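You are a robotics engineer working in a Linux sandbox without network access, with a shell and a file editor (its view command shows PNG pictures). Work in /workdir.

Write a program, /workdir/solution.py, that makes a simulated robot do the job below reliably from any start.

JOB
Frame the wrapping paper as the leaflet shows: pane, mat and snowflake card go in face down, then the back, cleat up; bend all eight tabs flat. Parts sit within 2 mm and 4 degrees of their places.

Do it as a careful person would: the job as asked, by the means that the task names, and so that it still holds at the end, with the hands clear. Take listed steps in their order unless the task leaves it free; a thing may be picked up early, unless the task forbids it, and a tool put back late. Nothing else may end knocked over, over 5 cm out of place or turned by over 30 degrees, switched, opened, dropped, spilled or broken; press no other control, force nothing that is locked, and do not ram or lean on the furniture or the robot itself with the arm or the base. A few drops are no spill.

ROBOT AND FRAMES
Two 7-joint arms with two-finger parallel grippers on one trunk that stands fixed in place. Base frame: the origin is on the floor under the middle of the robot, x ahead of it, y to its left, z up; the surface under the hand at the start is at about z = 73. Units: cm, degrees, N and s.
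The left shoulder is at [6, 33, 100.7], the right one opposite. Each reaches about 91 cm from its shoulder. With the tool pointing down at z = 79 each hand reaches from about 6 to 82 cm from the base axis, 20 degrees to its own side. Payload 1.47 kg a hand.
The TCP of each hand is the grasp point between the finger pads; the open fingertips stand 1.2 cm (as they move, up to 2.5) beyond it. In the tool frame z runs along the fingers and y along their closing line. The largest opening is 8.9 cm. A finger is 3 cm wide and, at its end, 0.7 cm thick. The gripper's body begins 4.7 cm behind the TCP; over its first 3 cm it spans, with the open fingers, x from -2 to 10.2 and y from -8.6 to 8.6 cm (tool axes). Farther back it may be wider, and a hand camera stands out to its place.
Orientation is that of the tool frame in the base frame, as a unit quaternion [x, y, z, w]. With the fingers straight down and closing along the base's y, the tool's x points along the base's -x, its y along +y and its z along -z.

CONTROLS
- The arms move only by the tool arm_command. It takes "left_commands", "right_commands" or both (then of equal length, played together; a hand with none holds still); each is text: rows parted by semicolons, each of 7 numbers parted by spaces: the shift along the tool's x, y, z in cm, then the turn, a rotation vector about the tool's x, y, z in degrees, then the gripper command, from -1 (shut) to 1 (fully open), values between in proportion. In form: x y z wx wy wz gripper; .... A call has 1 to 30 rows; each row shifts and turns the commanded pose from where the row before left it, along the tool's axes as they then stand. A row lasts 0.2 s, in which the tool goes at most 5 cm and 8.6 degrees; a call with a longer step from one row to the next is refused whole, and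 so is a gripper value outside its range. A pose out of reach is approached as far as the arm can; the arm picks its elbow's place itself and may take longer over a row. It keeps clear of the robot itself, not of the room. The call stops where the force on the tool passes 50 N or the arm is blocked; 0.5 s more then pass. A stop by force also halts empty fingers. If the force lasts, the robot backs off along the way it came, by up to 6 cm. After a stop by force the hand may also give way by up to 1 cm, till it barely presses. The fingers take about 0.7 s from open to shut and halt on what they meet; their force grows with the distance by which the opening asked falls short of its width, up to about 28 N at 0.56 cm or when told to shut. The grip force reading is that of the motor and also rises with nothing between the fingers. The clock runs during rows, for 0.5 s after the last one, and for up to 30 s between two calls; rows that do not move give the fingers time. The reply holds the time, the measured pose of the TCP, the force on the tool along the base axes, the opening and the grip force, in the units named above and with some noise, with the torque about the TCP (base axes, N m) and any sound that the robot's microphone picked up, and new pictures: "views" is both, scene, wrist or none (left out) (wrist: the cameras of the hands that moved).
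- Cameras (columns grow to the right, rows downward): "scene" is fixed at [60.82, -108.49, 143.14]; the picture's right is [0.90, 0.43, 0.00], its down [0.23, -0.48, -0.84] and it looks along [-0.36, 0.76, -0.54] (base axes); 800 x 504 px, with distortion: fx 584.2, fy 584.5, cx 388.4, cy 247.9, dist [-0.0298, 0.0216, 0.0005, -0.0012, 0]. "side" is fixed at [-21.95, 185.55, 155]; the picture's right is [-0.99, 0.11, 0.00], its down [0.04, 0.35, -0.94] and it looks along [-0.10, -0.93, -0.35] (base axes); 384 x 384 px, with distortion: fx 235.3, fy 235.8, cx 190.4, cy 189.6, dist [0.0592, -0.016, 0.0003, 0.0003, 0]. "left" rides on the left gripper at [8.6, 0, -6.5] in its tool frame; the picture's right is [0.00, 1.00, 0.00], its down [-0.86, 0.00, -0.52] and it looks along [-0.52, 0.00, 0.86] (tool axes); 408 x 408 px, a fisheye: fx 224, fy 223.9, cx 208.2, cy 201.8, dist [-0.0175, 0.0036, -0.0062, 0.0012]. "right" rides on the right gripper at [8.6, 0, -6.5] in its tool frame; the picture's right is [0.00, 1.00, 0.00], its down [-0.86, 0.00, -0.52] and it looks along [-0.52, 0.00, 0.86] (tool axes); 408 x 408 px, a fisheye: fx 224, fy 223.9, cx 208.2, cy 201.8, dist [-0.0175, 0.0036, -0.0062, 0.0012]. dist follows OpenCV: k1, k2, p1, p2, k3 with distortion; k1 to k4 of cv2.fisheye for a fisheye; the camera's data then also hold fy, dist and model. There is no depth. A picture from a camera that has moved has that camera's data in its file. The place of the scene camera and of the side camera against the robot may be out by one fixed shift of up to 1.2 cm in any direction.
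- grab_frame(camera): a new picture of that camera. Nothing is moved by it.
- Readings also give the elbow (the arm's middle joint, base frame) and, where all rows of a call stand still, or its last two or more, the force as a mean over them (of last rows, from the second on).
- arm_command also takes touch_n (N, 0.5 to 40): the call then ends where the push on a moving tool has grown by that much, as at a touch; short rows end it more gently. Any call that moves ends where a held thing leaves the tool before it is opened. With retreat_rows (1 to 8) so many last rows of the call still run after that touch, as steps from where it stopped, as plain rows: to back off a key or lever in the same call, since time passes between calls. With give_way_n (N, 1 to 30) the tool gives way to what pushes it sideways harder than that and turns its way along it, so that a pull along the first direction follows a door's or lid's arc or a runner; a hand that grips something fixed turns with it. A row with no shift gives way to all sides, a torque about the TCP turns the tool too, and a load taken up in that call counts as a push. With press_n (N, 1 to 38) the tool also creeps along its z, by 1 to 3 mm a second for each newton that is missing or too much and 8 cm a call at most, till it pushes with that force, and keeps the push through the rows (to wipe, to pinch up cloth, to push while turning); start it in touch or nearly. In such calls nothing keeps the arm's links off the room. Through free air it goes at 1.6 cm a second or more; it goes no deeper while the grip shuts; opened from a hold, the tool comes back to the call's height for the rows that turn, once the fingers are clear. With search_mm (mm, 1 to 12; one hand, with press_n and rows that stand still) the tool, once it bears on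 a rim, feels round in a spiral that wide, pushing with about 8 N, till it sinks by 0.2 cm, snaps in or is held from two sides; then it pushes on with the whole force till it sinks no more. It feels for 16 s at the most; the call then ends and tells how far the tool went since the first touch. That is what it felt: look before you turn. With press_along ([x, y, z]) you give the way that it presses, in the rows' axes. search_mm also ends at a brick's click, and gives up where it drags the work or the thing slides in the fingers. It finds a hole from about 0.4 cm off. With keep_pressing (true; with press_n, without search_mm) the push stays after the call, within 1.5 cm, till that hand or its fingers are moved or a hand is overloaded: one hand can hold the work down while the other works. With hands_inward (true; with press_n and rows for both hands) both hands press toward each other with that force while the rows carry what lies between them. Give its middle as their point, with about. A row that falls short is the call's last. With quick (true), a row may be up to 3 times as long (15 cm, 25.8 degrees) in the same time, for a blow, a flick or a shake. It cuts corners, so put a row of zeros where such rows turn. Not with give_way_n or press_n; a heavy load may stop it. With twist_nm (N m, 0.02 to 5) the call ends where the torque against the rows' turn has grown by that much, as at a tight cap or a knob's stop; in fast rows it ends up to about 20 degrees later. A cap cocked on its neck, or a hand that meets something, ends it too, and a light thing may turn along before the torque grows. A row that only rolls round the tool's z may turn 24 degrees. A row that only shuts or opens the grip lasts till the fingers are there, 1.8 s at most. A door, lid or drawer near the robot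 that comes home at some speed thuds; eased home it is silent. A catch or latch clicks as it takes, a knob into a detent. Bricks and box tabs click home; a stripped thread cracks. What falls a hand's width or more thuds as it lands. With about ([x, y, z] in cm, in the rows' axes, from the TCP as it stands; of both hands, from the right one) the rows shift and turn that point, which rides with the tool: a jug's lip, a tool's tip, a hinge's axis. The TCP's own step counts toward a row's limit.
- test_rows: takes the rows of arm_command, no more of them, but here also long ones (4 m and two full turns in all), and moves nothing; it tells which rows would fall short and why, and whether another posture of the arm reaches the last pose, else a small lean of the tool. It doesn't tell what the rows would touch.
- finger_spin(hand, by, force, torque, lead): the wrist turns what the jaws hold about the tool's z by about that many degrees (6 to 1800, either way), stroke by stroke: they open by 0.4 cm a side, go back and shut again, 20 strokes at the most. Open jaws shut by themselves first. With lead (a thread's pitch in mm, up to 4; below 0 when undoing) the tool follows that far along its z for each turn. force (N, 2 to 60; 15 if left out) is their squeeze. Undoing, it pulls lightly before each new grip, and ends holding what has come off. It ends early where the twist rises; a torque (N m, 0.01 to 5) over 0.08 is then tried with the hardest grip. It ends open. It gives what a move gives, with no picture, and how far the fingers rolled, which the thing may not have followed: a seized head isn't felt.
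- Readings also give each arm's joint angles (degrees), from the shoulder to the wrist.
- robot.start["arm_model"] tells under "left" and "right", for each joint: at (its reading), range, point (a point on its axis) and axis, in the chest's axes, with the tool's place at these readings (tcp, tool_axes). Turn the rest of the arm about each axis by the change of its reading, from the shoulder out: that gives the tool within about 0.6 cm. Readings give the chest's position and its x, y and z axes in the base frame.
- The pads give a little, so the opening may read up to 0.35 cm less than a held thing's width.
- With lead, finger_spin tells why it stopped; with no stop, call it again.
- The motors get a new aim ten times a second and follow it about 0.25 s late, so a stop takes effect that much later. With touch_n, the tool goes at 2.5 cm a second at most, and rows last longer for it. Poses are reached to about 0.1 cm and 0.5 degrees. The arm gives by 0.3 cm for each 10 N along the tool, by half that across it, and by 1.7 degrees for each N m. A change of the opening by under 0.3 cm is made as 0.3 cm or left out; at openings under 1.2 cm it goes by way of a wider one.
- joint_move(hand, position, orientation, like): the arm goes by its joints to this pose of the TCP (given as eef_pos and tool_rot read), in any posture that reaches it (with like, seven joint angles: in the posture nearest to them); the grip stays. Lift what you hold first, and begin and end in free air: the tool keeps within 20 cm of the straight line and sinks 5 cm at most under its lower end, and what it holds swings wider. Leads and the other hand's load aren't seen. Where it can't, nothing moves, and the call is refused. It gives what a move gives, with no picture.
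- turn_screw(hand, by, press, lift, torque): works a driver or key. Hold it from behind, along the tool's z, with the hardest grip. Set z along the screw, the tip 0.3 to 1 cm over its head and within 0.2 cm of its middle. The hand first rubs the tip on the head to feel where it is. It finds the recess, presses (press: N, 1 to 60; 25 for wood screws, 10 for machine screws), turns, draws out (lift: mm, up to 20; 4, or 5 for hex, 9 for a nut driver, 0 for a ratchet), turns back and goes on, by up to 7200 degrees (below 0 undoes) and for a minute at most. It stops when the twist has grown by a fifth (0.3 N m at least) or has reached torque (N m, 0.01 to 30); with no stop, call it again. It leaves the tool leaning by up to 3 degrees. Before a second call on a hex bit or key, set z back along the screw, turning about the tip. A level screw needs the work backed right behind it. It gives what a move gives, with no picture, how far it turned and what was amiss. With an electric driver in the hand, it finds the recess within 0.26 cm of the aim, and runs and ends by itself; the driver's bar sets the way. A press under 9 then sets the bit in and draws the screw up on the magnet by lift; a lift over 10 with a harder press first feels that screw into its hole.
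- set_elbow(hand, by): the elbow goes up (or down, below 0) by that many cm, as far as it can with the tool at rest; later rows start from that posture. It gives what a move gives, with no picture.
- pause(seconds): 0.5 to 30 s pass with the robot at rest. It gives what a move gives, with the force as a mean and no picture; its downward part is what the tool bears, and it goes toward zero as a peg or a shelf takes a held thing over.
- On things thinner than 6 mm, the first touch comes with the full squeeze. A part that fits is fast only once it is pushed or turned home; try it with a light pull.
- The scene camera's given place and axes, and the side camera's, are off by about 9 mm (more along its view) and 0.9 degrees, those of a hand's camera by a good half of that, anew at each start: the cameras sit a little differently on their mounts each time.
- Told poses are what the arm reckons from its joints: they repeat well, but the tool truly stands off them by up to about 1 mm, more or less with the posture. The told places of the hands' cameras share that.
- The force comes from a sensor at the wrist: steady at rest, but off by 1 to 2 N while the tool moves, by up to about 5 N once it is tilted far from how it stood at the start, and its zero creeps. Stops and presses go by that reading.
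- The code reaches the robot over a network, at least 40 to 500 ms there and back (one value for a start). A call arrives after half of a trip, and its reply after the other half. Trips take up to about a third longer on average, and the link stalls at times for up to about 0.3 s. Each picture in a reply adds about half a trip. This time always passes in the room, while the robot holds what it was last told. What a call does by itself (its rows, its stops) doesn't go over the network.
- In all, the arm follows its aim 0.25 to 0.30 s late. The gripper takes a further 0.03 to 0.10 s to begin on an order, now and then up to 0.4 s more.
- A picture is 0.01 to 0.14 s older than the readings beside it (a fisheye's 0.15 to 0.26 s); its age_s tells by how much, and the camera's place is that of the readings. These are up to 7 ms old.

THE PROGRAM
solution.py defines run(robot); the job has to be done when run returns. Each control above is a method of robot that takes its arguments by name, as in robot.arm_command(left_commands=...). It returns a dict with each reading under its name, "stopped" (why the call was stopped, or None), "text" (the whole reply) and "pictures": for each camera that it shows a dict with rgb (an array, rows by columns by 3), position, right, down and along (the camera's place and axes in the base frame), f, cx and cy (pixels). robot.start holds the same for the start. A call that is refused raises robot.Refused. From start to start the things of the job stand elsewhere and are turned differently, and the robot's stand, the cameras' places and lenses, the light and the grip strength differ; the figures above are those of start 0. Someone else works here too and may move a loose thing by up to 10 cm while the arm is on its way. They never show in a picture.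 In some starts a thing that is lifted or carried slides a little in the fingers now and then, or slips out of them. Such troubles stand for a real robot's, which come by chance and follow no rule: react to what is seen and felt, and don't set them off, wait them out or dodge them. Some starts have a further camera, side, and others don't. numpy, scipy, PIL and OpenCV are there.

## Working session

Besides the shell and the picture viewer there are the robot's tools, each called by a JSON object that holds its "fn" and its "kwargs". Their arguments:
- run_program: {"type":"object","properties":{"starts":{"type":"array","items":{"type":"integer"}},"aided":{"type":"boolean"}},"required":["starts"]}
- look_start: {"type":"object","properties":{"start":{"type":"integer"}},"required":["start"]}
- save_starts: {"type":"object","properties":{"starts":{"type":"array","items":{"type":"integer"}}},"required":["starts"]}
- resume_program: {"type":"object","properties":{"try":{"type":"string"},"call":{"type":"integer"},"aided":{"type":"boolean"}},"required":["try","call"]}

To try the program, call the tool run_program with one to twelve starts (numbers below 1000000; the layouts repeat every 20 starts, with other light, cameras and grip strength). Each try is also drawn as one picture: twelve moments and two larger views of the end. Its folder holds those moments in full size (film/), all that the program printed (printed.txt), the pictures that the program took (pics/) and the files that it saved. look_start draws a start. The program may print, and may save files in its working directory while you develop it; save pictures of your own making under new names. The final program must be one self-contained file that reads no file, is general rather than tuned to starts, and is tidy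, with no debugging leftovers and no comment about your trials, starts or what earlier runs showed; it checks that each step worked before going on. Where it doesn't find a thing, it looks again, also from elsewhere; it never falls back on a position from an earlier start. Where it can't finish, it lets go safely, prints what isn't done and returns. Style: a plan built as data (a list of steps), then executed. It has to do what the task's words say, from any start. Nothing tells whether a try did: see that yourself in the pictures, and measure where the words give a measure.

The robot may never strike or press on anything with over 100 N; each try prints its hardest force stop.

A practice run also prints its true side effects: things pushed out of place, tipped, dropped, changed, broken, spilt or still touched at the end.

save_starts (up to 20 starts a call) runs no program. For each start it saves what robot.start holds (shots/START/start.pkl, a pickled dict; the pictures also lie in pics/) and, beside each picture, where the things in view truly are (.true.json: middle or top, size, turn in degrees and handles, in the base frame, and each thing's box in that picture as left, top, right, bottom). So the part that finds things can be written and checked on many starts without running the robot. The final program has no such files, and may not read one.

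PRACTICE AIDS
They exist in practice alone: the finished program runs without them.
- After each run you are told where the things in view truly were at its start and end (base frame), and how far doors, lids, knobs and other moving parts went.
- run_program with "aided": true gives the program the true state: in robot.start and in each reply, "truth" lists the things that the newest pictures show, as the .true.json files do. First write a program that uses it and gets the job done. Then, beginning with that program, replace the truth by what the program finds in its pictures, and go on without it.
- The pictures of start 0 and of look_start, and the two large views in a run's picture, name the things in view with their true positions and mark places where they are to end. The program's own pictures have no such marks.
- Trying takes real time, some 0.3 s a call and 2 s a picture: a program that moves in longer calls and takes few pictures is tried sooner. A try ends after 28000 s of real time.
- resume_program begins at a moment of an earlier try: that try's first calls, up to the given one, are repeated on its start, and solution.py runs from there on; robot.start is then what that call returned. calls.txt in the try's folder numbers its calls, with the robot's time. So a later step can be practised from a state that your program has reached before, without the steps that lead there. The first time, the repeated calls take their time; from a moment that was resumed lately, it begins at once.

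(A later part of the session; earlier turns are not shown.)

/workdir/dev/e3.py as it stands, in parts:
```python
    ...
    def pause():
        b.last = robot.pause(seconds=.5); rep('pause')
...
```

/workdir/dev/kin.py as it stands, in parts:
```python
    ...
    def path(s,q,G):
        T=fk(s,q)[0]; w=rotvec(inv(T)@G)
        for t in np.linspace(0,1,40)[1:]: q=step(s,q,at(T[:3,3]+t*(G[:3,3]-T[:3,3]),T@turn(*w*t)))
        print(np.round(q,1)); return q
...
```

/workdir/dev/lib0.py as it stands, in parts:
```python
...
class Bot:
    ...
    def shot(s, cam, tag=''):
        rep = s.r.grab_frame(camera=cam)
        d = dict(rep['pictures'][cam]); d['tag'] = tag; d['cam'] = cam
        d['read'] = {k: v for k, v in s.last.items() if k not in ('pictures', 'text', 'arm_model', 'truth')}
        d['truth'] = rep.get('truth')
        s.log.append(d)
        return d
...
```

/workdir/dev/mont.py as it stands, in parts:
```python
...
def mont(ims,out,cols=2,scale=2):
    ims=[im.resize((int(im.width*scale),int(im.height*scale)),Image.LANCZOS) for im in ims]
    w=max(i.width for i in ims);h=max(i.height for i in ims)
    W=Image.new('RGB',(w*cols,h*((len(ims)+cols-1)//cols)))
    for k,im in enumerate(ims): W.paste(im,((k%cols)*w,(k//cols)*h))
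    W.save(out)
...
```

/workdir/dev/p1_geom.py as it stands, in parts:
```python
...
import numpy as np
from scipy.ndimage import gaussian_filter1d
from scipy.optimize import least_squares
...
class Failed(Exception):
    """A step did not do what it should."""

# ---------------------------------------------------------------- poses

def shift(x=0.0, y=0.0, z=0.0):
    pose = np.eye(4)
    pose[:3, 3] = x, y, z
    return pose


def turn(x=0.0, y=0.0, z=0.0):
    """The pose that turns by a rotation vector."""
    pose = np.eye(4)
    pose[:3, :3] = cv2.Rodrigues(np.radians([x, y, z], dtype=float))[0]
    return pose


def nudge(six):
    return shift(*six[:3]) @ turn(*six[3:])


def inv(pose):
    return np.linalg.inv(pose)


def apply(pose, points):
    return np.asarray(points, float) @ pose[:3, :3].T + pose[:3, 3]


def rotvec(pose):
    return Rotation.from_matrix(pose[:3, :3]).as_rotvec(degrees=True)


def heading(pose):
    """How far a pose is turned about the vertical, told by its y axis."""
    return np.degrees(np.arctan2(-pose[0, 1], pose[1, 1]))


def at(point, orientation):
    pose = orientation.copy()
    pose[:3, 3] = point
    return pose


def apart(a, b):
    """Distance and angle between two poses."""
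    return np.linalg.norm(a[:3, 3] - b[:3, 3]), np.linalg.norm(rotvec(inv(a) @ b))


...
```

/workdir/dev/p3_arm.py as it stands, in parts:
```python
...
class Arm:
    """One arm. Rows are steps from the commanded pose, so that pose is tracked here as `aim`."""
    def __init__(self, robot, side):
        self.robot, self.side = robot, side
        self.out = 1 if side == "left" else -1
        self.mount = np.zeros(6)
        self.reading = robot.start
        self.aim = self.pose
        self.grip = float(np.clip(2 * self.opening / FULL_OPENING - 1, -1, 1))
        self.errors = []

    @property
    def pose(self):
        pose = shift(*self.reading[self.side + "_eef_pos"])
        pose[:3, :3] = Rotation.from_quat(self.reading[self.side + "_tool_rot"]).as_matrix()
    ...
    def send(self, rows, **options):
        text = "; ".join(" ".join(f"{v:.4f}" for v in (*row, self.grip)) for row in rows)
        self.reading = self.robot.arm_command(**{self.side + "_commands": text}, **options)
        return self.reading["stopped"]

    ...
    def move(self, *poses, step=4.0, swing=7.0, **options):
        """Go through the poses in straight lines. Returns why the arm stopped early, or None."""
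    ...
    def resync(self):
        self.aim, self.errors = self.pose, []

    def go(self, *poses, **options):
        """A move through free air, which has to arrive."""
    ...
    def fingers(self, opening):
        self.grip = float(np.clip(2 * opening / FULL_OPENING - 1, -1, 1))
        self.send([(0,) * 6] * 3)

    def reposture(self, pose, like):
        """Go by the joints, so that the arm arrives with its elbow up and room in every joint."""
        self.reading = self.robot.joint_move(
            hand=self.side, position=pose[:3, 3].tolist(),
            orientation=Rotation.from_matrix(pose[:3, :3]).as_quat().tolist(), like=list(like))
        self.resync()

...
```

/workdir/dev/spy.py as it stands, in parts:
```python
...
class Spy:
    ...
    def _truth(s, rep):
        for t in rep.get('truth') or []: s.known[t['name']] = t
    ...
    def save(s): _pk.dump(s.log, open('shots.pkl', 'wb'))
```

View /workdir/v/m.png

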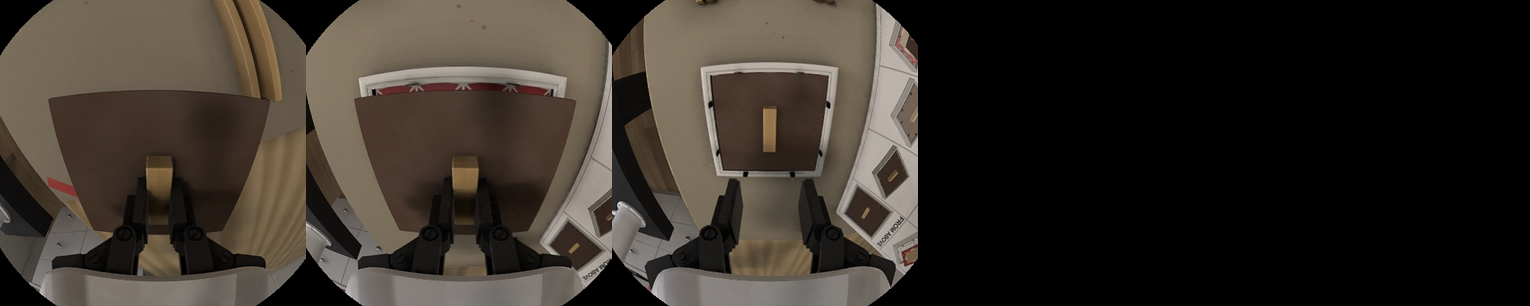

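```bash
cd /workdir; python3 - <<'E'
import pickle,sys,numpy as np,cv2
from PIL import Image
sys.path.insert(0,'dev'); from mont import mont
L8=pickle.load(open('runs/008_start0/shots.pkl','rb'))
L=pickle.load(open('runs/011_start9/shots.pkl','rb'))
ims=[Image.fromarray(L8[1]['rgb'][70:150,60:220]).resize((640,320),Image.LANCZOS),Image.fromarray(L[17]['rgb'][0:80,110:270]).resize((640,320),Image.LANCZOS)]
def tint(p):
    r=p['rgb'].astype(float); t=np.log((r[...,1]+10)/(r[...,0]+10)); return Image.fromarray(np.clip(128+t*400,0,255).astype(np.uint8)[:250]).convert('RGB').resize((640,392))
ims+=[tint(L[11]),tint(L[10])]
mont(ims,'v/m.png',2,1)
E
```

```text
(no output)
```

View /workdir/v/m.png

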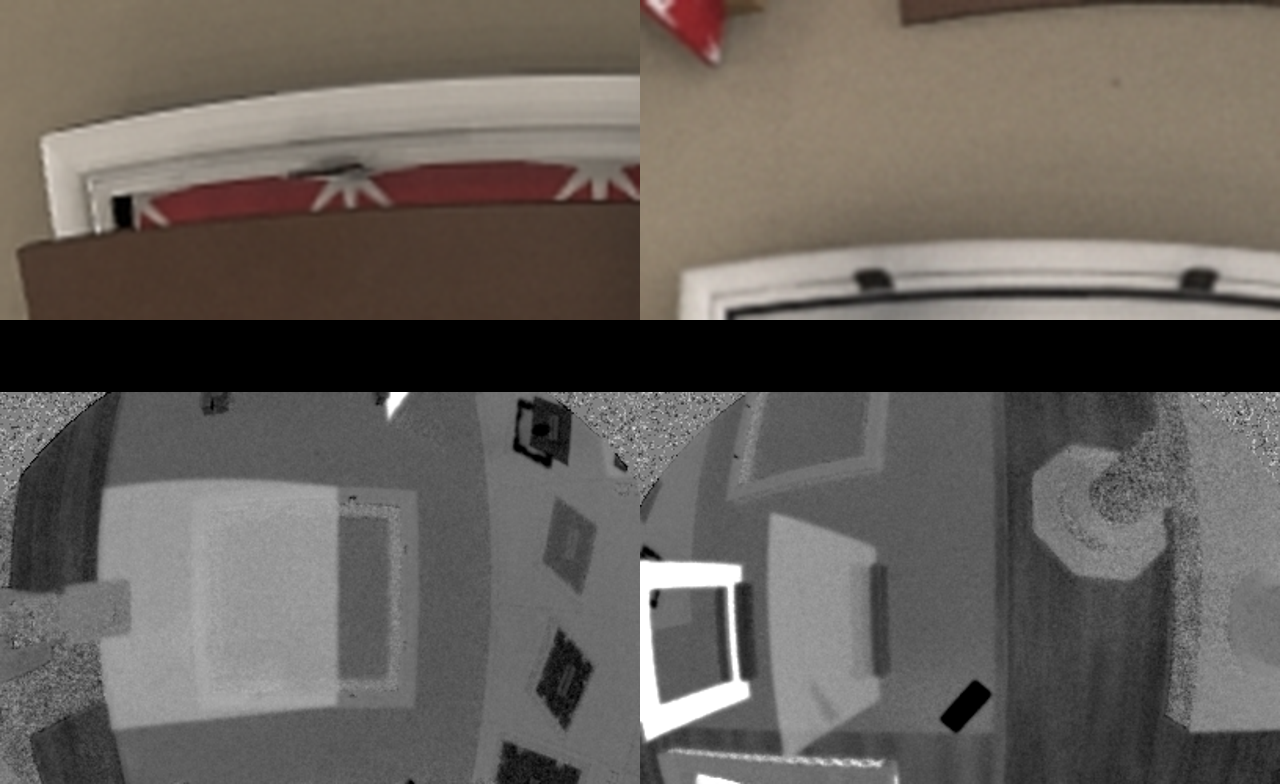

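```bash
cd /workdir/dev; cat > p2_eyes.py <<'E'


# ---------------------------------------------------------------- pictures

class Picture:
    """A picture from a hand's fisheye camera. Only the part above the fingertips is used."""

    def __init__(self, shot, mount):
        self.lens = shot
        self.told = shift(*shot["position"])
        self.told[:3, :3] = np.transpose([shot["right"], shot["down"], shot["along"]])
        self.camera = self.told @ nudge(mount)
        rgb = shot["rgb"].astype(np.float32)
        rows, columns = np.indices(rgb.shape[:2])
        rgb[(rows > FINGERTIP_ROW) | (np.hypot(columns - shot["cx"], rows - shot["cy"]) > LENS_RADIUS)] = np.nan
        light = rgb / np.nanmedian(rgb, axis=(0, 1))
        green = np.log((rgb[..., 1] + 10) / (rgb[..., 0] + 10))
        self.looks = {"white": light[..., 2] / 2 + light[..., 1] / 4, "dark": -light[..., 1], "green": 3 * green, "red": -green}

    def pixels(self, points, camera=None):
        ray = apply(inv(self.camera if camera is None else camera), points)
        radius = np.maximum(np.hypot(ray[..., 0], ray[..., 1]), 1e-9)
        angle = np.arctan2(radius, ray[..., 2])
        bent = angle * np.polyval([*self.lens["dist"][::-1], 1], angle ** 2) / radius
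        return ray[..., :2] * bent[..., None] * [self.lens["f"], self.lens["fy"]] + [self.lens["cx"], self.lens["cy"]]

    def values(self, look, pixels):
        return map_coordinates(self.looks[look], [pixels[..., 1], pixels[..., 0]], order=1, cval=np.nan)

    def seen_from(self, pose):
        """Where the camera is in a thing's own axes."""
        return apply(inv(pose), self.camera[:3, 3])


@dataclass
class Outline:
    """Points on a thing's edges in its own axes. A look is stronger just behind each point than ahead of it."""
    points: np.ndarray
    ahead: np.ndarray
    sides: np.ndarray

    def __getitem__(self, chosen):
        return Outline(self.points[chosen], self.ahead[chosen], self.sides[chosen])

    def __add__(self, other):
        return Outline(*(np.concatenate([a, b]) for a, b in zip(vars(self).values(), vars(other).values())))


def square(half, z, outward=1, spacing=0.3):
    along = np.arange(-half + 0.45, half - 0.44, spacing)
    along -= along.mean()
    sides = np.repeat(range(4), len(along))
    normals = SIDES[sides]
    points = half * normals + np.tile(along, 4)[:, None] * np.cross(UP, normals) + z * UP
    return Outline(points, outward * normals, sides)


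def search(picture, look, outline, poses, reach, band=0.5):
    """Shift each pose by up to reach along x and y. Returns the one whose weakest side shows best, and how well."""
    offsets = np.array([(x, y, 0) for x in np.arange(-reach[0], reach[0] + 0.1, band)
                        for y in np.arange(-reach[1], reach[1] + 0.1, band)])
    best, best_score = None, -np.inf
    for pose in poses:
        behind, ahead = (picture.values(look, picture.pixels(
            offsets[:, None] + apply(pose, outline.points + way * band * outline.ahead))) for way in (-1, 1))
        steps = np.nan_to_num(np.clip(behind - ahead, -0.4, 0.4))
        by_side = np.array([steps[:, outline.sides == side].mean(axis=1) for side in set(outline.sides)])
        scores = by_side.min(axis=0) + by_side.mean(axis=0)
        if scores.max() > best_score:
            best, best_score = shift(*offsets[scores.argmax()]) @ pose, scores.max()
    return best, best_score


class Trace:
    """Where a picture shows an outline, sought within some pixels of where a pose puts it."""

    def __init__(self, picture, look, outline, pose, within):
        points = apply(pose, outline.points)
        pixels = picture.pixels(points)
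        along, ahead = (picture.pixels(points + 0.01 * way @ pose[:3, :3].T) - pixels
                        for way in (np.cross(UP, outline.ahead), outline.ahead))
        across = along[:, ::-1] * [1, -1] / np.linalg.norm(along, axis=1)[:, None]
        across *= np.sign(np.sum(across * ahead, axis=1))[:, None]
        steps = np.arange(-within - 2.5, within + 2.6, 0.125)
        profiles = picture.values(look, pixels[:, None] + steps[:, None] * across[:, None])
        visible = ~np.isnan(profiles).any(axis=1)
        falls = -gaussian_filter1d(np.nan_to_num(profiles), 5, axis=1, order=1)[:, 20:-20] / 0.125
        peaks = falls.argmax(axis=1)
        found = visible & (falls.max(axis=1) > FAINTEST_EDGE) & (peaks > 0) & (peaks < falls.shape[1] - 1)
        self.picture, self.sought, self.outline = picture, outline[visible], outline[found]
        self.across = across[found]
        self.pixels = (pixels + steps[20:-20][peaks][:, None] * across)[found]

    def misses(self, pose, camera=None):
        """How many pixels the shown edge lies ahead of each point."""
        expected = self.picture.pixels(apply(pose, self.outline.points), camera)
        return np.sum((self.pixels - expected) * self.across, axis=1)

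    def support(self, pose, tolerance=1.0):
        """For each side, the share of its points that lie on a shown edge, and their number."""
        close = np.bincount(self.outline.sides[np.abs(self.misses(pose)) < tolerance], minlength=4)
        return close / np.maximum(np.bincount(self.sought.sides, minlength=4), 1), close


def fit(picture, look, outline, pose, freedom, within=(6, 3, 2)):
    """Bring an outline onto the picture. freedom: how far the pose may be off, along and about its own axes."""
    change, freedom = np.zeros(6), np.array(freedom, float)
    for pixels in within:
        trace = Trace(picture, look, outline, pose @ nudge(change * freedom), pixels)
        change = least_squares(lambda c: np.r_[trace.misses(pose @ nudge(c * freedom)), c], change,
                               loss="cauchy", f_scale=pixels / 4).x
    return pose @ nudge(change * freedom), trace
E
cat > p0_const.py <<'E'
FULL_OPENING = 8.9
CAMERA = np.array([8.6, 0, -6.5])
FINGERTIP_ROW = 240
LENS_RADIUS = 222
FAINTEST_EDGE = 0.03
UP = np.array([0.0, 0, 1])
SIDES = np.array([[1.0, 0, 0], [0, 1, 0], [-1, 0, 0], [0, -1, 0]])
E
sed -i 's/from scipy.ndimage import gaussian_filter1d/from scipy.ndimage import gaussian_filter1d, map_coordinates/' p1_geom.py
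cat > t1.py <<'E'
import pickle,sys,time
for f in ('p1_geom','p0_const','p2_eyes'): exec(open(f'/workdir/dev/{f}.py').read())
def rim(pic,pose,hi=7.3,ho=8.5,zo=0):
    o=square(hi,0,-1); t=np.abs(np.sum(o.points*np.cross(UP,o.ahead),1)); o=o[np.abs(t-3.6)>1.1]
    o=o+square(ho,zo); return o[SIDES[o.sides]@pic.seen_from(pose)<7]
for run in ('011_start9','011_start11'):
    L=pickle.load(open(f'/workdir/runs/{run}/shots.pkl','rb'))
    c=[t for t in L[3]['truth'] if 'picture frame' in t['name']][0]['centre']; print(c)
    tr=[]
    for p in L[:10]:
        pic=Picture(p,np.zeros(6)); t0=time.time()
        if p['tag']=='survey':
            P,s=search(pic,'white',square(8.5,0,spacing=2),[shift(52,0,76)@turn(z=a) for a in range(-15,16,5)],(20,20)); print(P[:3,3],heading(P),s,time.time()-t0); continue
        F=shift(*c[:2],76.15)
        P,s=search(pic,'white',square(8.5,0,spacing=2),[F],(2,2))
        P,T=fit(pic,'white',rim(pic,P),P,[1,1,1,1,1,2]); print(p['cam'],(P[:3,3]-F[:3,3]).round(2),rotvec(P).round(2),round(s,2),T.support(P)[0].round(2),np.median(np.abs(T.misses(P))).round(2),round(time.time()-t0,2))
        tr.append((p['cam']=='right',T))
    def res(x,sel):
        Fr=shift(*x[:3])@turn(z=x[3]); out=[]
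        for k,(r,T) in enumerate(tr):
            if k%4 not in sel: continue
            pts=T.outline.points.copy(); n=SIDES[T.outline.sides]; outer=np.sum(pts*n,1)>8
            pts+=n*np.where(outer,x[16],x[17])[:,None]; pts[:,2]+=outer*x[18]
            out.append(np.sum((T.pixels-T.picture.pixels(apply(Fr,pts),T.picture.told@nudge(x[4+6*r:10+6*r])))*T.across,1))
        return out
    for sel in ((0,1,2,3),(0,1,2)):
        x=least_squares(lambda x:np.r_[np.concatenate(res(x,sel)),x[4:]*2],np.r_[c[:2],76.15,np.zeros(16)],loss='soft_l1',f_scale=.5).x
        print(x[:4].round(3),x[4:10].round(2),x[10:16].round(2),x[16:].round(3),[np.median(np.abs(r)).round(2) for r in res(x,sel)])
E
python3 t1.py
```

```text
[57.4, 12.0, 75.0]
[57.5 12.5 76. ] -0.0 0.6754316 0.35919809341430664
[56.5 12.  76. ] -0.0 0.5555556 0.29961633682250977
left [ 0.48  0.68 -0.07] [ 0.38  0.11 -0.18] 0.6 [0.95 1.   0.   1.  ] 0.12 0.02
left [-0.37  0.65 -0.2 ] [ 0.08  0.24 -0.35] 0.76 [1. 1. 1. 1.] 0.13 0.02
left [-0.7  -0.12 -0.45] [-0.21  0.13 -0.61] 0.3 [1. 1. 1. 1.] 0.12 0.02
left [-0.56  0.33 -0.57] [-0.7   0.55 -0.97] 0.67 [1.   0.   1.   0.94] 0.12 0.02
right [-0.01  0.07 -0.  ] [-0.05  0.37  0.4 ] 0.65 [0.99 1.   0.   1.  ] 0.12 0.02
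right [ 0.    0.   -0.05] [0.37 0.31 0.72] 0.79 [1. 1. 1. 1.] 0.12 0.02
right [-0.03 -0.11 -0.11] [ 0.05 -0.28  0.76] 0.35 [1. 1. 1. 1.] 0.12 0.02
right [0.06 0.09 0.02] [ 0.37 -0.15  0.66] 0.66 [1.   0.95 1.   0.  ] 0.12 0.02
[57.341 12.019 76.297 -0.19 ] [-0.15 -0.7  -0.58 -0.34 -0.45 -0.25] [-0.07 -0.2  -0.18 -0.51 -0.23  0.76] [-0.016 -0.03   0.008] [np.float64(0.11), np.float64(0.37), np.float64(0.14), np.float64(0.5), np.float64(0.13), np.float64(0.1), np.float64(0.12), np.float64(0.13)]
[57.39  12.02  76.217 -0.142] [-0.2  -0.7  -0.44 -0.28 -0.34 -0.34] [-0.08 -0.28 -0.09 -0.61 -0.15  0.75] [-0.025 -0.042 -0.005] [np.float64(0.15), np.float64(0.27), np.float64(0.13), np.float64(0.15), np.float64(0.15), np.float64(0.15)]
[62.4, 7.0, 75.0]
[61.5  6.  76. ] -0.0 0.66671735 0.3030381202697754
[63.  7. 76.] -0.0 0.7268947 0.29996490478515625
left [-1.03 -0.67  0.15] [-0.3   0.72  0.34] 0.62 [1. 1. 1. 1.] 0.12 0.02
left [ 0.28 -1.08  0.69] [-0.33  0.42  0.26] 0.52 [1. 1. 1. 1.] 0.12 0.02
left [-1.69  0.11  1.02] [-0.21 -0.47  0.14] 0.09 [0.45 0.91 0.   0.85] 0.12 0.02
left [ 0.31 -0.29  1.2 ] [-0.58  0.11 -0.05] 0.06 [1.   0.   1.   0.95] 0.12 0.02
right [ 0.02  0.25 -0.15] [ 0.23  0.14 -0.18] 0.67 [0.99 1.   0.   1.  ] 0.11 0.02
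right [-0.01  0.05 -0.16] [ 0.22  0.12 -0.52] 0.8 [1. 1. 1. 1.] 0.13 0.02
right [-0.15  0.13 -0.15] [ 0.13 -0.14 -0.97] 0.35 [1. 1. 1. 1.] 0.12 0.02
right [-0.26  0.19 -0.13] [0.29 0.45 0.07] 0.68 [1.   0.95 1.   0.  ] 0.12 0.02
[62.307  7.19  76.101 -0.694] [ 0.56  0.7   0.95 -0.58 -0.81  0.78] [-0.04 -0.13 -0.05 -0.11 -0.   -0.04] [-0.007 -0.025 -0.023] [np.float64(0.26), np.float64(0.27), np.float64(0.27), np.float64(0.29), np.float64(0.41), np.float64(0.35), np.float64(0.14), np.float64(1.46)]
[62.397  7.181 75.818 -0.764] [ 0.61  0.31  1.21 -1.15 -1.09  0.76] [ 0.05  0.03  0.4   0.47 -0.19  0.11] [-0.036 -0.051 -0.028] [np.float64(0.15), np.float64(0.27), np.float64(0.35), np.float64(0.22), np.float64(0.22), np.float64(0.22)]
```

```bash
cd /workdir/dev; cat > p0_const.py <<'E'


# ---------------------------------------------------------------- the robot and the kit

FULL_OPENING = 8.9
FINGERTIP = 2.45                    # the shut fingers end this far beyond the TCP
CAMERA = np.array([8.6, 0, -6.5])   # a hand's camera in its tool frame
FINGERTIP_ROW, LENS_RADIUS = 240, 222
POSTURE = (17, -32, -14, 130, -8, 81, -84)
FAINTEST_EDGE = 0.03

RIM_HEIGHT = 76.0                   # a first guess only
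RIM_INSIDE, RIM_OUTSIDE, FRAME_DEPTH = 7.3, 8.5, 2.25
TAB_PIVOT, TAB_OFFSET = 7.36, 3.6
HALF, WINDOW = 7.2, 4.9             # half widths of every part and of the mat's window
SLOT_FLOOR, SLOT_LEAN = -1.75, 7.3
CLEAT_WIDTH, CLEAT_HEIGHT = 1.6, 1.4

UP = np.array([0.0, 0, 1])
SIDES = np.array([[1.0, 0, 0], [0, 1, 0], [-1, 0, 0], [0, -1, 0]])   # far, left, near, right


@dataclass(frozen=True)
class Part:
    name: str
    thickness: float
    seat: float   # height of its face in the frame, from the rim
    face: str     # the looks that set its two sides off from their surroundings
    back: str


PANE = Part("pane", 0.25, -1.25, "green", "green")
MAT = Part("mat", 0.3, -1.0, "green", "white")
CARD = Part("card", 0.3, -0.7, "red", "red")
BACK = Part("back", 0.3, -0.4, "dark", "dark")
E
python3 - <<'E'
s=open('p2_eyes.py').read()
s=s.replace('''def square(half, z, outward=1, spacing=0.3):
    along = np.arange(-half + 0.45, half - 0.44, spacing)
    along -= along.mean()
    sides = np.repeat(range(4), len(along))
    normals = SIDES[sides]
    points = half * normals + np.tile(along, 4)[:, None] * np.cross(UP, normals) + z * UP
    return Outline(points, outward * normals, sides)
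''','''def square(half, z=0.0, outward=1.0, spacing=0.25, sides=(0, 1, 2, 3), numbered_from=0):
    along = np.arange(-half + 0.4, half - 0.39, spacing)
    normals = SIDES[np.repeat(sides, len(along)).astype(int)]
    points = half * normals + np.tile(along - along.mean(), len(sides))[:, None] * np.cross(UP, normals) + z * UP
    return Outline(points, outward * normals, np.repeat(sides, len(along)).astype(int) + numbered_from)
''')
s+='''

# ---------------------------------------------------------------- finding things

FLAT = (1.5, 1.5, 0, 0, 0, 5)


def flat_poses(pose, turns):
    return [pose @ turn(z=angle) for angle in turns]


def rim_outline(picture, frame, empty=False, cover=None):
    """The edges of the rim that stand out from where the camera is and that a held part does not hide."""
    outline = square(RIM_OUTSIDE)
    if empty:
        inner = square(RIM_INSIDE, outward=-1)
        outline += inner[np.abs(np.abs(inner.points[:, :2]).min(axis=1) - TAB_OFFSET) > 1.1]
    outline = outline[SIDES[outline.sides] @ picture.seen_from(frame) < RIM_OUTSIDE - 0.3]
    if cover is not None:
        eye, points = picture.seen_from(cover), apply(inv(cover) @ frame, outline.points)
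        crossing = eye + (points - eye) * (eye[2] / (eye[2] - points[:, 2]))[:, None]
        outline = outline[np.abs(crossing[:, :2]).max(axis=1) > HALF + 0.35]
    return outline


def search_frame(picture, around, reach):
    turns = range(-32, 33, 4) if reach > 3 else (-3, 0, 3)
    frame, score = search(picture, "white", square(RIM_OUTSIDE, spacing=2), flat_poses(around, turns), (reach, reach), 0.7)
    return frame if score > 0.3 else None


def fit_frame(picture, frame, cover=None):
    frame, trace = fit(picture, "white", rim_outline(picture, frame, cover=cover), frame, FLAT)
    shares, counts = trace.support(frame)
    shown = (shares > 0.6) & (counts >= 4)
    return frame if shown.sum() >= 3 else None


def find_standing(picture, part, around, reach):
    """A sheet in its slot, by its top and its two upright edges."""
    marks = square(HALF, spacing=1.8, sides=(1, 2, 3))
    if part is PANE:
        marks += square(5.9, outward=3.8, spacing=1.8, sides=(1, 2, 3), numbered_from=4)
    if part is MAT:
        marks += square(WINDOW, outward=-1, spacing=1.8, sides=(1, 2, 3), numbered_from=4)
    poses = [at(around[:3, 3], turn(z=angle) @ around) for angle in (-12, -6, 0, 6, 12)]
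    pose, score = search(picture, part.face, marks, poses, reach)
    if score < 0.15:
        return None
    outline = square(HALF, -part.thickness / 2, sides=(1, 3)) + square(HALF, sides=(2,))
    pose, trace = fit(picture, part.face, outline, pose, (0.1, 1.5, 1.5, 6, 1.5, 0.5))
    return pose if min(trace.support(pose, 1.5)[0][1:]) > 0.4 else None


def find_held(picture, part, expected, sides):
    """A part in the fingers, which may have slid in its own plane."""
    marks = square(HALF, part.thickness / 2, spacing=1.2, sides=sides)
    marks = marks[~np.isnan(picture.values(part.back, picture.pixels(apply(expected, marks.points))))]
    pose, score = search(picture, part.back, marks, flat_poses(expected, range(-15, 16, 3)), (2, 2), 0.4)
    pose = pose @ shift(z=-apply(inv(expected), pose[:3, 3])[2])
    pose, trace = fit(picture, part.back, square(HALF, part.thickness / 2, sides=sides), pose,
                      (1, 1, 0.05, 0.5, 0.5, 5))
    return pose if min(trace.support(pose)[0][list(sides)]) > 0.4 else None


def find_back(picture, around, reach):
    """The back lying cleat up. Its y axis runs along the cleat."""
    pose, score = search(picture, BACK.back, square(HALF, spacing=2), flat_poses(around, range(0, 90, 5)), reach, 0.7)
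    if score < 0.3:
        return None
    pose, trace = fit(picture, BACK.back, square(HALF, BACK.thickness / 2), pose, FLAT)
    if np.sort(trace.support(pose, 1.5)[0])[1] < 0.5:
        return None
    ends = np.array([(0, y, CLEAT_HEIGHT) for y in (-2, -1.6, 1.6, 2)])
    darkness = {angle: np.mean(picture.values(BACK.back, picture.pixels(apply(pose @ turn(z=angle), ends))))
                for angle in (0, 90)}
    return pose @ turn(z=min(darkness, key=darkness.get)) if abs(darkness[0] - darkness[90]) > 0.15 else None


def solve_mounts(views, frame):
    """The frame and the error of each camera's mount that together explain all (hand, trace) views."""
    def unpack(x):
        return frame @ shift(*x[:3]) @ turn(z=x[3]), x[4:].reshape(2, 6)

    def misses(x):
        pose, mounts = unpack(x)
        return [trace.misses(pose, trace.picture.told @ nudge(mounts[hand])) for hand, trace in views]

    x = least_squares(lambda x: np.concatenate([*misses(x), 3 * x[4:]]), np.zeros(16), loss="soft_l1").x
    return *unpack(x), max(np.percentile(np.abs(view), 75) for view in misses(x))
'''
open('p2_eyes.py','w').write(s)
E
cat > p4_job.py <<'E'


# ---------------------------------------------------------------- the job

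class Job:
    def __init__(self, robot):
        self.robot = robot
        self.left, self.right = self.arms = Arm(robot, "left"), Arm(robot, "right")
        self.frame = None

    def other(self, arm):
        return self.right if arm is self.left else self.left

    def nearer(self, pose):
        return self.left if apply(inv(self.frame), pose[:3, 3])[1] > 0 else self.right

    def view(self, arm, point, swing=90, lean=15):
        """A picture from a point given in the frame's axes, its y counted toward the arm's own side."""
        arm.go(arm.camera_at(apply(self.frame, np.multiply(point, [1, arm.out, 1])), arm.upright(swing, lean)))
        return arm.picture()

    # -------- the frame

    def survey(self, arm):
        for x, y in ((48, 8), (60, 0), (42, 22)):
            arm.go(arm.camera_at([x, arm.out * y, 114], arm.upright(90, 15)))
            frame = search_frame(arm.picture(), shift(x, arm.out * y, RIM_HEIGHT), 24)
            if frame is not None:
                return frame
        raise Failed("the frame is nowhere in sight")

    def locate_frame(self, arm):
        """Look down on the frame, following it if it has been moved. Returns the last picture."""
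        for _ in range(4):
            picture = self.view(arm, OVERHEAD)
            for reach in (2, 14):
                found = search_frame(picture, self.frame, reach)
                found = found if found is None else fit_frame(picture, found)
                if found is not None:
                    break
            if found is None:
                self.frame = at([*self.survey(arm)[:2, 3], self.frame[2, 3]], self.frame)
                continue
            moved, self.frame = apart(found, self.frame)[0], found
            if moved < 2:
                return picture
        raise Failed("the frame could not be made out")

    def calibrate(self):
        """Find the frame, and from several views of it how each hand's camera truly sits."""
        for arm in self.arms:
            arm.rise(103)
        for arm in self.arms:
            arm.park()
        self.frame = self.survey(self.left)
        views = []
        for hand, arm in enumerate(self.arms):
            for point, swing, lean in CALIBRATION_VIEWS:
                picture = self.view(arm, point, swing, lean)
                pose = search_frame(picture, self.frame, 3)
                if pose is None:
                    raise Failed("the frame is not where it was seen")
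                pose, trace = fit(picture, "white", rim_outline(picture, pose, empty=True), pose, (1, 1, 1, 1, 1, 3))
                views.append((hand, trace))
            arm.park()
        self.frame, (self.left.mount, self.right.mount), miss = solve_mounts(views, self.frame)
        if miss > 1.5:
            raise Failed("the views of the frame disagree")

    # -------- pane, mat and card

    def locate_standing(self, part):
        upright = shift(z=SLOT_FLOOR + HALF) @ turn(y=90 + SLOT_LEAN)
        for arm in self.arms[::-1] if part is CARD else self.arms:
            pose = None
            for x in (-16, -6):
                picture = self.view(arm, (x, 22, 31))
                pose = find_standing(picture, part, self.frame @ shift(2, arm.out * 23) @ upright, (17, 11))
                if pose is not None:
                    arm.go(arm.camera_at(pose[:3, 3] + [-11, -arm.out, 24], arm.upright(90, 15)))
                    pose = find_standing(arm.picture(), part, pose, (2, 2))
                if pose is not None:
                    return arm, pose
            arm.park()
        raise Failed(f"the {part.name} is not in a slot")

    def take_sheet(self, part):
        arm, pose = self.locate_standing(part)
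        foot = at(apply(pose, [HALF, 0, 0.18]), turn(z=heading(pose)))
        arm.held = inv(shift(-HALF - 0.5) @ turn(y=-90) @ arm.upright())

        def slot(height, pitch):
            return arm.placing(foot @ shift(z=height) @ turn(y=pitch) @ shift(-HALF))

        arm.fingers(7)
        arm.go(slot(4.5, 87))
        if arm.move(slot(0, 87), step=0.5, touch_n=4):
            arm.go(slot(4.5, 87))
            raise Failed(f"the fingers met something above the {part.name}")
        arm.fingers(0)
        arm.go(slot(4, 85), step=1)
        if abs(arm.opening - part.thickness) > 0.15:
            raise Failed(f"the {part.name} is not in the fingers")
        return arm

    def sloping(self, part, x, z, y=0.0, roll=0.0, pitch=22):
        """A sheet's pose over the frame, given by the middle of its lowest edge."""
        return self.frame @ shift(x, y, z) @ turn(x=roll) @ turn(y=pitch) @ shift(-HALF, 0, part.thickness / 2)

    def measure_held(self, arm, picture, part, sides):
        """Take the held part and the frame from one picture. Returns whether both were seen."""
        pose = find_held(picture, part, arm.aim @ arm.held, sides)
        if pose is None:
            raise Failed(f"the {part.name} is not seen in the fingers")
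        arm.held = inv(arm.aim) @ pose
        frame = fit_frame(picture, self.frame, cover=pose)
        if frame is not None:
            self.frame = frame
        return frame is not None

    def lay_sheet(self, part):
        arm = self.take_sheet(part)
        watcher = self.other(arm)
        arm.go(arm.placing(self.sloping(part, 0, 4, arm.out * 10, pitch=60)), arm.placing(self.sloping(part, 2.5, 3.5)),
               step=2.5, swing=5)
        self.measure_held(arm, self.view(watcher, OVERHEAD), part, (0, 1, 3))
        for _ in range(4):
            arm.settle(arm.placing(self.sloping(part, 4, 2.2)))
            self.measure_held(arm, watcher.picture(), part, (0, 1, 3))
            if abs(heading(inv(self.frame) @ arm.aim @ arm.held)) < 0.25:
                break
        way = [self.sloping(part, 6.6, 1.8), self.sloping(part, 6.8, 0.3)]
        arm.go(*map(arm.placing, way), step=1)
        arm.move(arm.placing(self.sloping(part, 7.0, part.seat + 0.15)), step=0.3, touch_n=4)
        edge = apply(arm.aim @ arm.held, [-HALF, 0, -1.5])
        arm.fingers(3)
        watcher.park()
        axes = at(edge, self.frame)
        way = [axes @ shift(-0.01 * k, 0, -0.015 * k) @ turn(y=k) @ inv(axes) @ arm.aim for k in (7, 14, 21, 28)]
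        arm.go(*way)
        arm.go(shift(*-2.2 * self.frame[:3, 0] + 0.25 * UP) @ arm.aim, step=0.2)
        arm.held = None
        arm.rise(92)
        self.check_seated(arm, part)
        arm.park()

    def check_seated(self, arm, part):
        self.locate_frame(arm)

    # -------- the back

    def locate_back(self):
        flat = shift(z=-FRAME_DEPTH + BACK.thickness / 2)
        for arm in self.arms[::-1]:
            for point in ((-6, 22, 32), (-10, 32, 32), (4, 28, 32)):
                picture = self.view(arm, point)
                pose = find_back(picture, at(picture.camera[:3, 3] * [1, 1, 0] + self.frame[2, 3] * UP, flat) @ flat, (18, 18))
                if pose is not None:
                    return arm, pose
            arm.park()
        raise Failed("the back is nowhere in sight")

    def take_back(self):
        arm, pose = self.locate_back()
        arm.fingers(6)
        for _ in range(3):
            if not 20 <= (90 + arm.out * heading(pose)) % 360 < 200:
                pose = pose @ turn(z=180)
            arm.held = inv(shift(z=BACK.thickness / 2 + 0.3 + FINGERTIP) @ arm.upright())
            arm.go(arm.placing(pose @ shift(0, arm.out * 2, 14)))
            seen = find_back(arm.picture(), pose, (12, 12))
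            if seen is None:
                raise Failed("the back is no longer where it was")
            seen = min(seen, seen @ turn(z=180), key=lambda p: apart(p, pose)[1])
            moved, pose = apart(seen, pose)[0], seen
            if moved < 1:
                break
        arm.go(arm.placing(pose @ shift(z=2.5)))
        if arm.move(arm.placing(pose), step=0.5, touch_n=4):
            raise Failed("the fingers met something above the back")
        arm.fingers(0)
        arm.go(arm.placing(pose @ shift(z=8)), step=1.5)
        if abs(arm.opening - CLEAT_WIDTH) > 0.35:
            raise Failed("the cleat is not in the fingers")
        return arm

    def lay_back(self):
        arm = self.take_back()
        for i in range(5):
            arm.settle(arm.placing(self.frame @ shift(0, arm.out * 2.5, 3.5)))
            self.measure_held(arm, arm.picture(), BACK, (1, 0, 2) if arm is self.right else (3, 0, 2))
            if i and abs(heading(inv(self.frame) @ arm.aim @ arm.held)) < 0.25:
                break
        seat = self.frame @ shift(z=BACK.seat + BACK.thickness / 2)
        arm.go(arm.placing(seat @ shift(z=2.2)), step=1)
        arm.move(arm.placing(seat @ shift(z=-0.5)), step=0.2, touch_n=4)
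        print("back height", (inv(seat) @ arm.pose @ arm.held)[2, 3])
        arm.fingers(5)
        arm.held = None
        arm.rise(90)
        self.check_seated(arm, BACK)
        arm.park()

    # -------- the tabs

    def hold_frame(self, arm):
        self.locate_frame(arm)
        arm.fingers(0)
        lean = turn(x=-arm.out * 25) @ arm.upright(180)
        spot = self.frame @ shift(0, arm.out * 7.9) @ lean @ shift(0, -arm.out * 0.7 * np.sign(lean[1, 1]), -FINGERTIP)
        arm.go(shift(z=12) @ spot, shift(z=2) @ spot)
        arm.move(shift(z=-0.8) @ spot, step=0.2, touch_n=3)
        print("hold height", arm.pose[2, 3] - spot[2, 3])
        arm.send([(0,) * 6] * 10, press_n=12, press_along=(lean[:3, :3].T @ -UP).tolist(), keep_pressing=True)
        arm.resync()

    def bend_tabs(self, side):
        arm = self.left if side == "left" else self.right
        holder = self.other(arm)
        self.hold_frame(holder)
        arm.fingers(0)
        tool = arm.upright(180, 15) @ shift(TIP_EDGE, 0, -FINGERTIP)

        def tip(x, y, z):
            return self.frame @ shift(x, y, z) @ tool

        arm.go(tip(-5, arm.out * 18, 24), tip(-4, arm.out * 5, 12))
        frame = fit_frame(arm.picture(), self.frame)
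        self.frame = self.frame if frame is None else frame
        arm.go(tip(-3, arm.out * 5, 2.5))
        arm.move(tip(-3, arm.out * 5, -1), step=0.2, touch_n=3)
        level = arm.pose[2, 3] - tip(0, 0, 0)[2, 3] + 0.1
        print("level", level)
        arm.go(tip(-3, arm.out * 5, 2.5))
        tabs = [((TAB_PIVOT, TAB_OFFSET), (1, 0), 0.8), ((TAB_OFFSET - 0.15, TAB_PIVOT), (0, 1), 1.4),
                ((-TAB_OFFSET - 0.15, TAB_PIVOT), (0, 1), 1.4), ((-TAB_PIVOT, TAB_OFFSET), (-1, 0), 3.4)]
        for pivot, outward, run_up in tabs:
            start, end = ((np.array(pivot) + way * np.array(outward)) * [1, arm.out] for way in (run_up, -0.8))
            arm.go(tip(*start, level + 2.5))
            arm.go(tip(*start, level + 0.4), step=0.6)
            arm.go(tip(*end, level + 0.4), step=0.25)
            arm.move(tip(*end, level - 0.8), step=0.15, touch_n=6)
            print("tab height", arm.pose[2, 3] - tip(0, 0, level)[2, 3])
            arm.go(tip(*end, level + 2.5), step=1)
        arm.go(tip(-4, arm.out * 5, 12))
        arm.picture()
        arm.go(tip(-5, arm.out * 18, 24))
        arm.park()
        holder.rise(100)
        holder.fingers(FULL_OPENING)
        self.locate_frame(holder)
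        holder.park()


TIP_EDGE = 1.2
OVERHEAD = (2, 1, 26)
CALIBRATION_VIEWS = (((-5, 2, 25), 25, 0), ((0, 14, 28), 90, 35), ((0, 0, 24), 180, 28), ((-8, -2, 26), 150, 10), (OVERHEAD, 90, 15))

PLAN = [
    ("find the frame", Job.calibrate),
    ("lay in the pane", Job.lay_sheet, PANE),
    ("lay in the mat", Job.lay_sheet, MAT),
    ("lay in the card", Job.lay_sheet, CARD),
    ("lay in the back", Job.lay_back),
    ("bend the right tabs", Job.bend_tabs, "right"),
    ("bend the left tabs", Job.bend_tabs, "left"),
]


def run(robot):
    job = Job(robot)
    for name, action, *arguments in PLAN:
        action(job, *arguments)
E
python3 - <<'E'
s=open('p3_arm.py').read()
s=s.replace("        self.errors = []\n\n    @property\n    def pose","        self.errors = []\n        self.held = None\n\n    @property\n    def pose")
s=s[:s.index("    def reposture")]+'''    def settle(self, pose):
        """Go to a pose by way of a small turn, since a slight correction alone would be left out."""
        self.go(at(pose[:3, 3] + 0.3 * UP, turn(z=1.5) @ pose), step=2.5, swing=5)
        self.go(pose)

    def rise(self, height):
        if self.aim[2, 3] < height - 0.5:
            self.go(shift(z=height - self.aim[2, 3]) @ self.aim)

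    def park(self):
        """Wait beside the work, with the elbow up and room in every joint."""
        pose = at([38, self.out * 34, 106], self.upright())
        if np.abs(np.subtract(self.reading[self.side + "_joint angles"], POSTURE)).max() < 8:
            return self.go(pose)
        self.rise(97)
        if apart(self.aim, pose)[0] > 10 and apart(self.aim, pose)[1] < 60:
            self.move(pose)
        self.reading = self.robot.joint_move(
            hand=self.side, position=pose[:3, 3].tolist(),
            orientation=Rotation.from_matrix(pose[:3, :3]).as_quat().tolist(), like=list(POSTURE))
        self.resync()

    def camera_at(self, point, orientation):
        """The tool's pose that puts the hand's camera at a point."""
        return at(point, orientation) @ shift(*-CAMERA)

    def placing(self, pose):
        """The tool's pose that puts the held part at a pose."""
        return pose @ inv(self.held)

    def picture(self):
        self.robot.pause(seconds=0.6)
        return Picture(self.robot.grab_frame(camera=self.side)["pictures"][self.side], self.mount)
'''
open('p3_arm.py','w').write(s)
E
cat > devhook.py <<'E'

# ---- dev hooks
import traceback as _tb, sys as _sys
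_run = run
_NAMES = dict(pane='clear pane', mat='green window mat', card='snowflake paper card', back='cleated frame back', frame='white picture frame')
def _rel(spy, name, pose):
    if pose is None: return 'NONE'
    t = spy.known.get(_NAMES[name])
    s = f'{pose[:3,3].round(2).tolist()} h{heading(pose):.2f}'
    return s + (f" true {t['centre']} y{t.get('yaw')} t{t.get('tilt')}" if t else '')
def run(robot):
    spy = Spy(robot); spy._truth(robot.start); g = globals()
    def note(s): spy.f.write('  # ' + s + '\n'); spy.f.flush()
    def wrap(fn, name):
        real = g[fn]
        def w(*a, **k):
            t0 = _tm.time(); r = real(*a, **k)
            n = name or a[1].name
            spy.log[-1].setdefault('calls', []).append((fn, [getattr(x, 'name', x) for x in a[1:]], k, r, a[0].camera))
            spy.log[-1]['tag'] = spy.log[-1]['tag'] + ' ' + fn[:8]
            note(f'{fn} {n} {_rel(spy, n, r)} {_tm.time()-t0:.1f}s'); return r
        g[fn] = w
    for fn, name in (('search_frame', 'frame'), ('fit_frame', 'frame'), ('find_standing', None), ('find_held', None), ('find_back', 'back')): wrap(fn, name)
    real = solve_mounts
    def sm(*a):
        r = real(*a); note(f'mounts {_rel(spy, "frame", r[0])} {r[1].round(2).tolist()} miss {r[2]:.2f}'); return r
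    g['solve_mounts'] = sm
    def pr(*a): note('PRINT ' + ' '.join(f'{x:.2f}' if isinstance(x, float) else str(x) for x in a))
    g['print'] = pr
    try: _run(spy)
    except Exception: note('EXC ' + _tb.format_exc()); _sys.stdout.write(_tb.format_exc()[-400:])
    finally: spy.save()
E
cat > mk.sh <<'E'
#!/bin/sh
cd /workdir/dev
python3 - "$@" <<'P'
import sys
g=open('p1_geom.py').read(); k=g.index('\n\n# ---------------------------------------------------------------- poses')
s=g[:k]+open('p0_const.py').read()+g[k:]+''.join(open(f).read() for f in ('p2_eyes.py','p3_arm.py','p4_job.py'))
open('core.py','w').write(s)
if 'final' not in sys.argv: s+=open('spy.py').read()+''.join(open(f).read() for f in sys.argv[1:])+open('devhook.py').read()
open('../solution.py','w').write(s)
P
E
chmod +x mk.sh; ./mk.sh; cat > t2.py <<'E'
import pickle,time
from core import *
M={'011_start9':dict(left=[-0.2,-0.7,-0.44,-0.28,-0.34,-0.34],right=[-0.08,-0.28,-0.09,-0.61,-0.15,0.75])}
run='011_start9'; L=pickle.load(open(f'/workdir/runs/{run}/shots.pkl','rb'))
F=shift(57.4,12,76.2); N=dict(pane=PANE,mat=MAT,card=CARD)
for p in L[10:]:
    pic=Picture(p,np.array(M[run][p['cam']])); part=N[p['tag'].split()[-1]]; out=1 if p['cam']=='left' else -1; t0=time.time()
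    tr=[t['centre'] for t in p['truth'] if t['name']==p['tag'].split(' ',1)[1]]
    if p['tag'].startswith('stand'):
        r=find_standing(pic,part,F@shift(2,out*23)@shift(z=SLOT_FLOOR+HALF)@turn(y=97.3),(17,11))
    elif p['tag'].startswith('held'):
        r=find_held(pic,part,F@shift(2.5,0,3.5)@turn(y=22)@shift(-7.2,0,.15),(0,1,3)); f=fit_frame(pic,F,cover=r); print(f if f is None else (f[:3,3].round(2),heading(f)))
    else: r=fit_frame(pic,F)
    print(p['tag'],tr,None if r is None else (r[:3,3].round(2),rotvec(r).round(2)),round(time.time()-t0,2))
E
python3 t2.py
```

```text
stand clear pane [[50.5, 35.3, 81.5]] (array([50.61, 35.41, 81.37]), array([ 0.42, 99.33,  0.2 ])) 0.17
(array([57.4, 12. , 76.2]), np.float64(-0.1408833865885072))
held clear pane [[53.1, 12.0, 82.4]] (array([53.11, 12.03, 82.42]), array([-0.19, 21.59, -0.64])) 0.04
near clear pane [[57.3, 12.1, 80.7]] (array([57.4 , 11.99, 76.2 ]), array([ 0.  ,  0.  , -0.13])) 0.01
in clear pane [[57.5, 12.1, 75.0]] (array([57.48, 11.95, 76.2 ]), array([ 0.  ,  0.  , -0.19])) 0.02
stand green window mat [[65.4, 35.0, 81.5]] (array([65.55, 35.02, 81.02]), array([ 0.38, 98.07,  0.19])) 0.15
(array([57.49, 12.04, 76.2 ]), np.float64(-0.2508506826049794))
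held green window mat [[53.3, 12.3, 82.5]] (array([53.33, 12.33, 82.57]), array([-0.08, 21.84, -0.09])) 0.04
near green window mat [[57.3, 12.2, 80.8]] None 0.02
in green window mat [[57.6, 12.1, 75.3]] (array([57.59, 12.12, 76.2 ]), array([ 0.  ,  0.  , -0.03])) 0.02
stand snowflake paper card [[67.4, -11.0, 81.5]] (array([ 67.59, -10.84,  81.51]), array([ 0.71, 97.87, -0.88])) 0.08
```

```bash
cd /workdir/dev; python3 - <<'E'
s=open('p2_eyes.py').read()
s=s.replace("square(HALF, sides=(2,))\n    pose, trace = fit(picture, part.face, outline, pose, (0.1, 1.5, 1.5, 6, 1.5, 0.5))","square(HALF, -part.thickness / 4, sides=(2,))\n    pose, trace = fit(picture, part.face, outline, pose, (0.02, 1.5, 1.5, 6, 0.3, 0.1))")
open('p2_eyes.py','w').write(s)
s=open('p4_job.py').read()
s=s.replace("foot = at(apply(pose, [HALF, 0, 0.18]), turn(z=heading(pose)))","foot = shift(*apply(pose, [HALF, 0, 0.18])[:2], self.frame[2, 3] + SLOT_FLOOR) @ turn(z=heading(pose))")
open('p4_job.py','w').write(s)
E
./mk.sh; python3 t2.py | grep stand
```

```text
stand clear pane [[50.5, 35.3, 81.5]] (array([50.62, 35.41, 81.44]), array([ 0.42, 99.29,  0.17])) 0.17
stand green window mat [[65.4, 35.0, 81.5]] (array([65.56, 35.02, 81.13]), array([ 0.38, 97.94,  0.12])) 0.14
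stand snowflake paper card [[67.4, -11.0, 81.5]] (array([ 67.61, -10.84,  81.62]), array([ 0.7 , 97.65, -0.81])) 0.08
```

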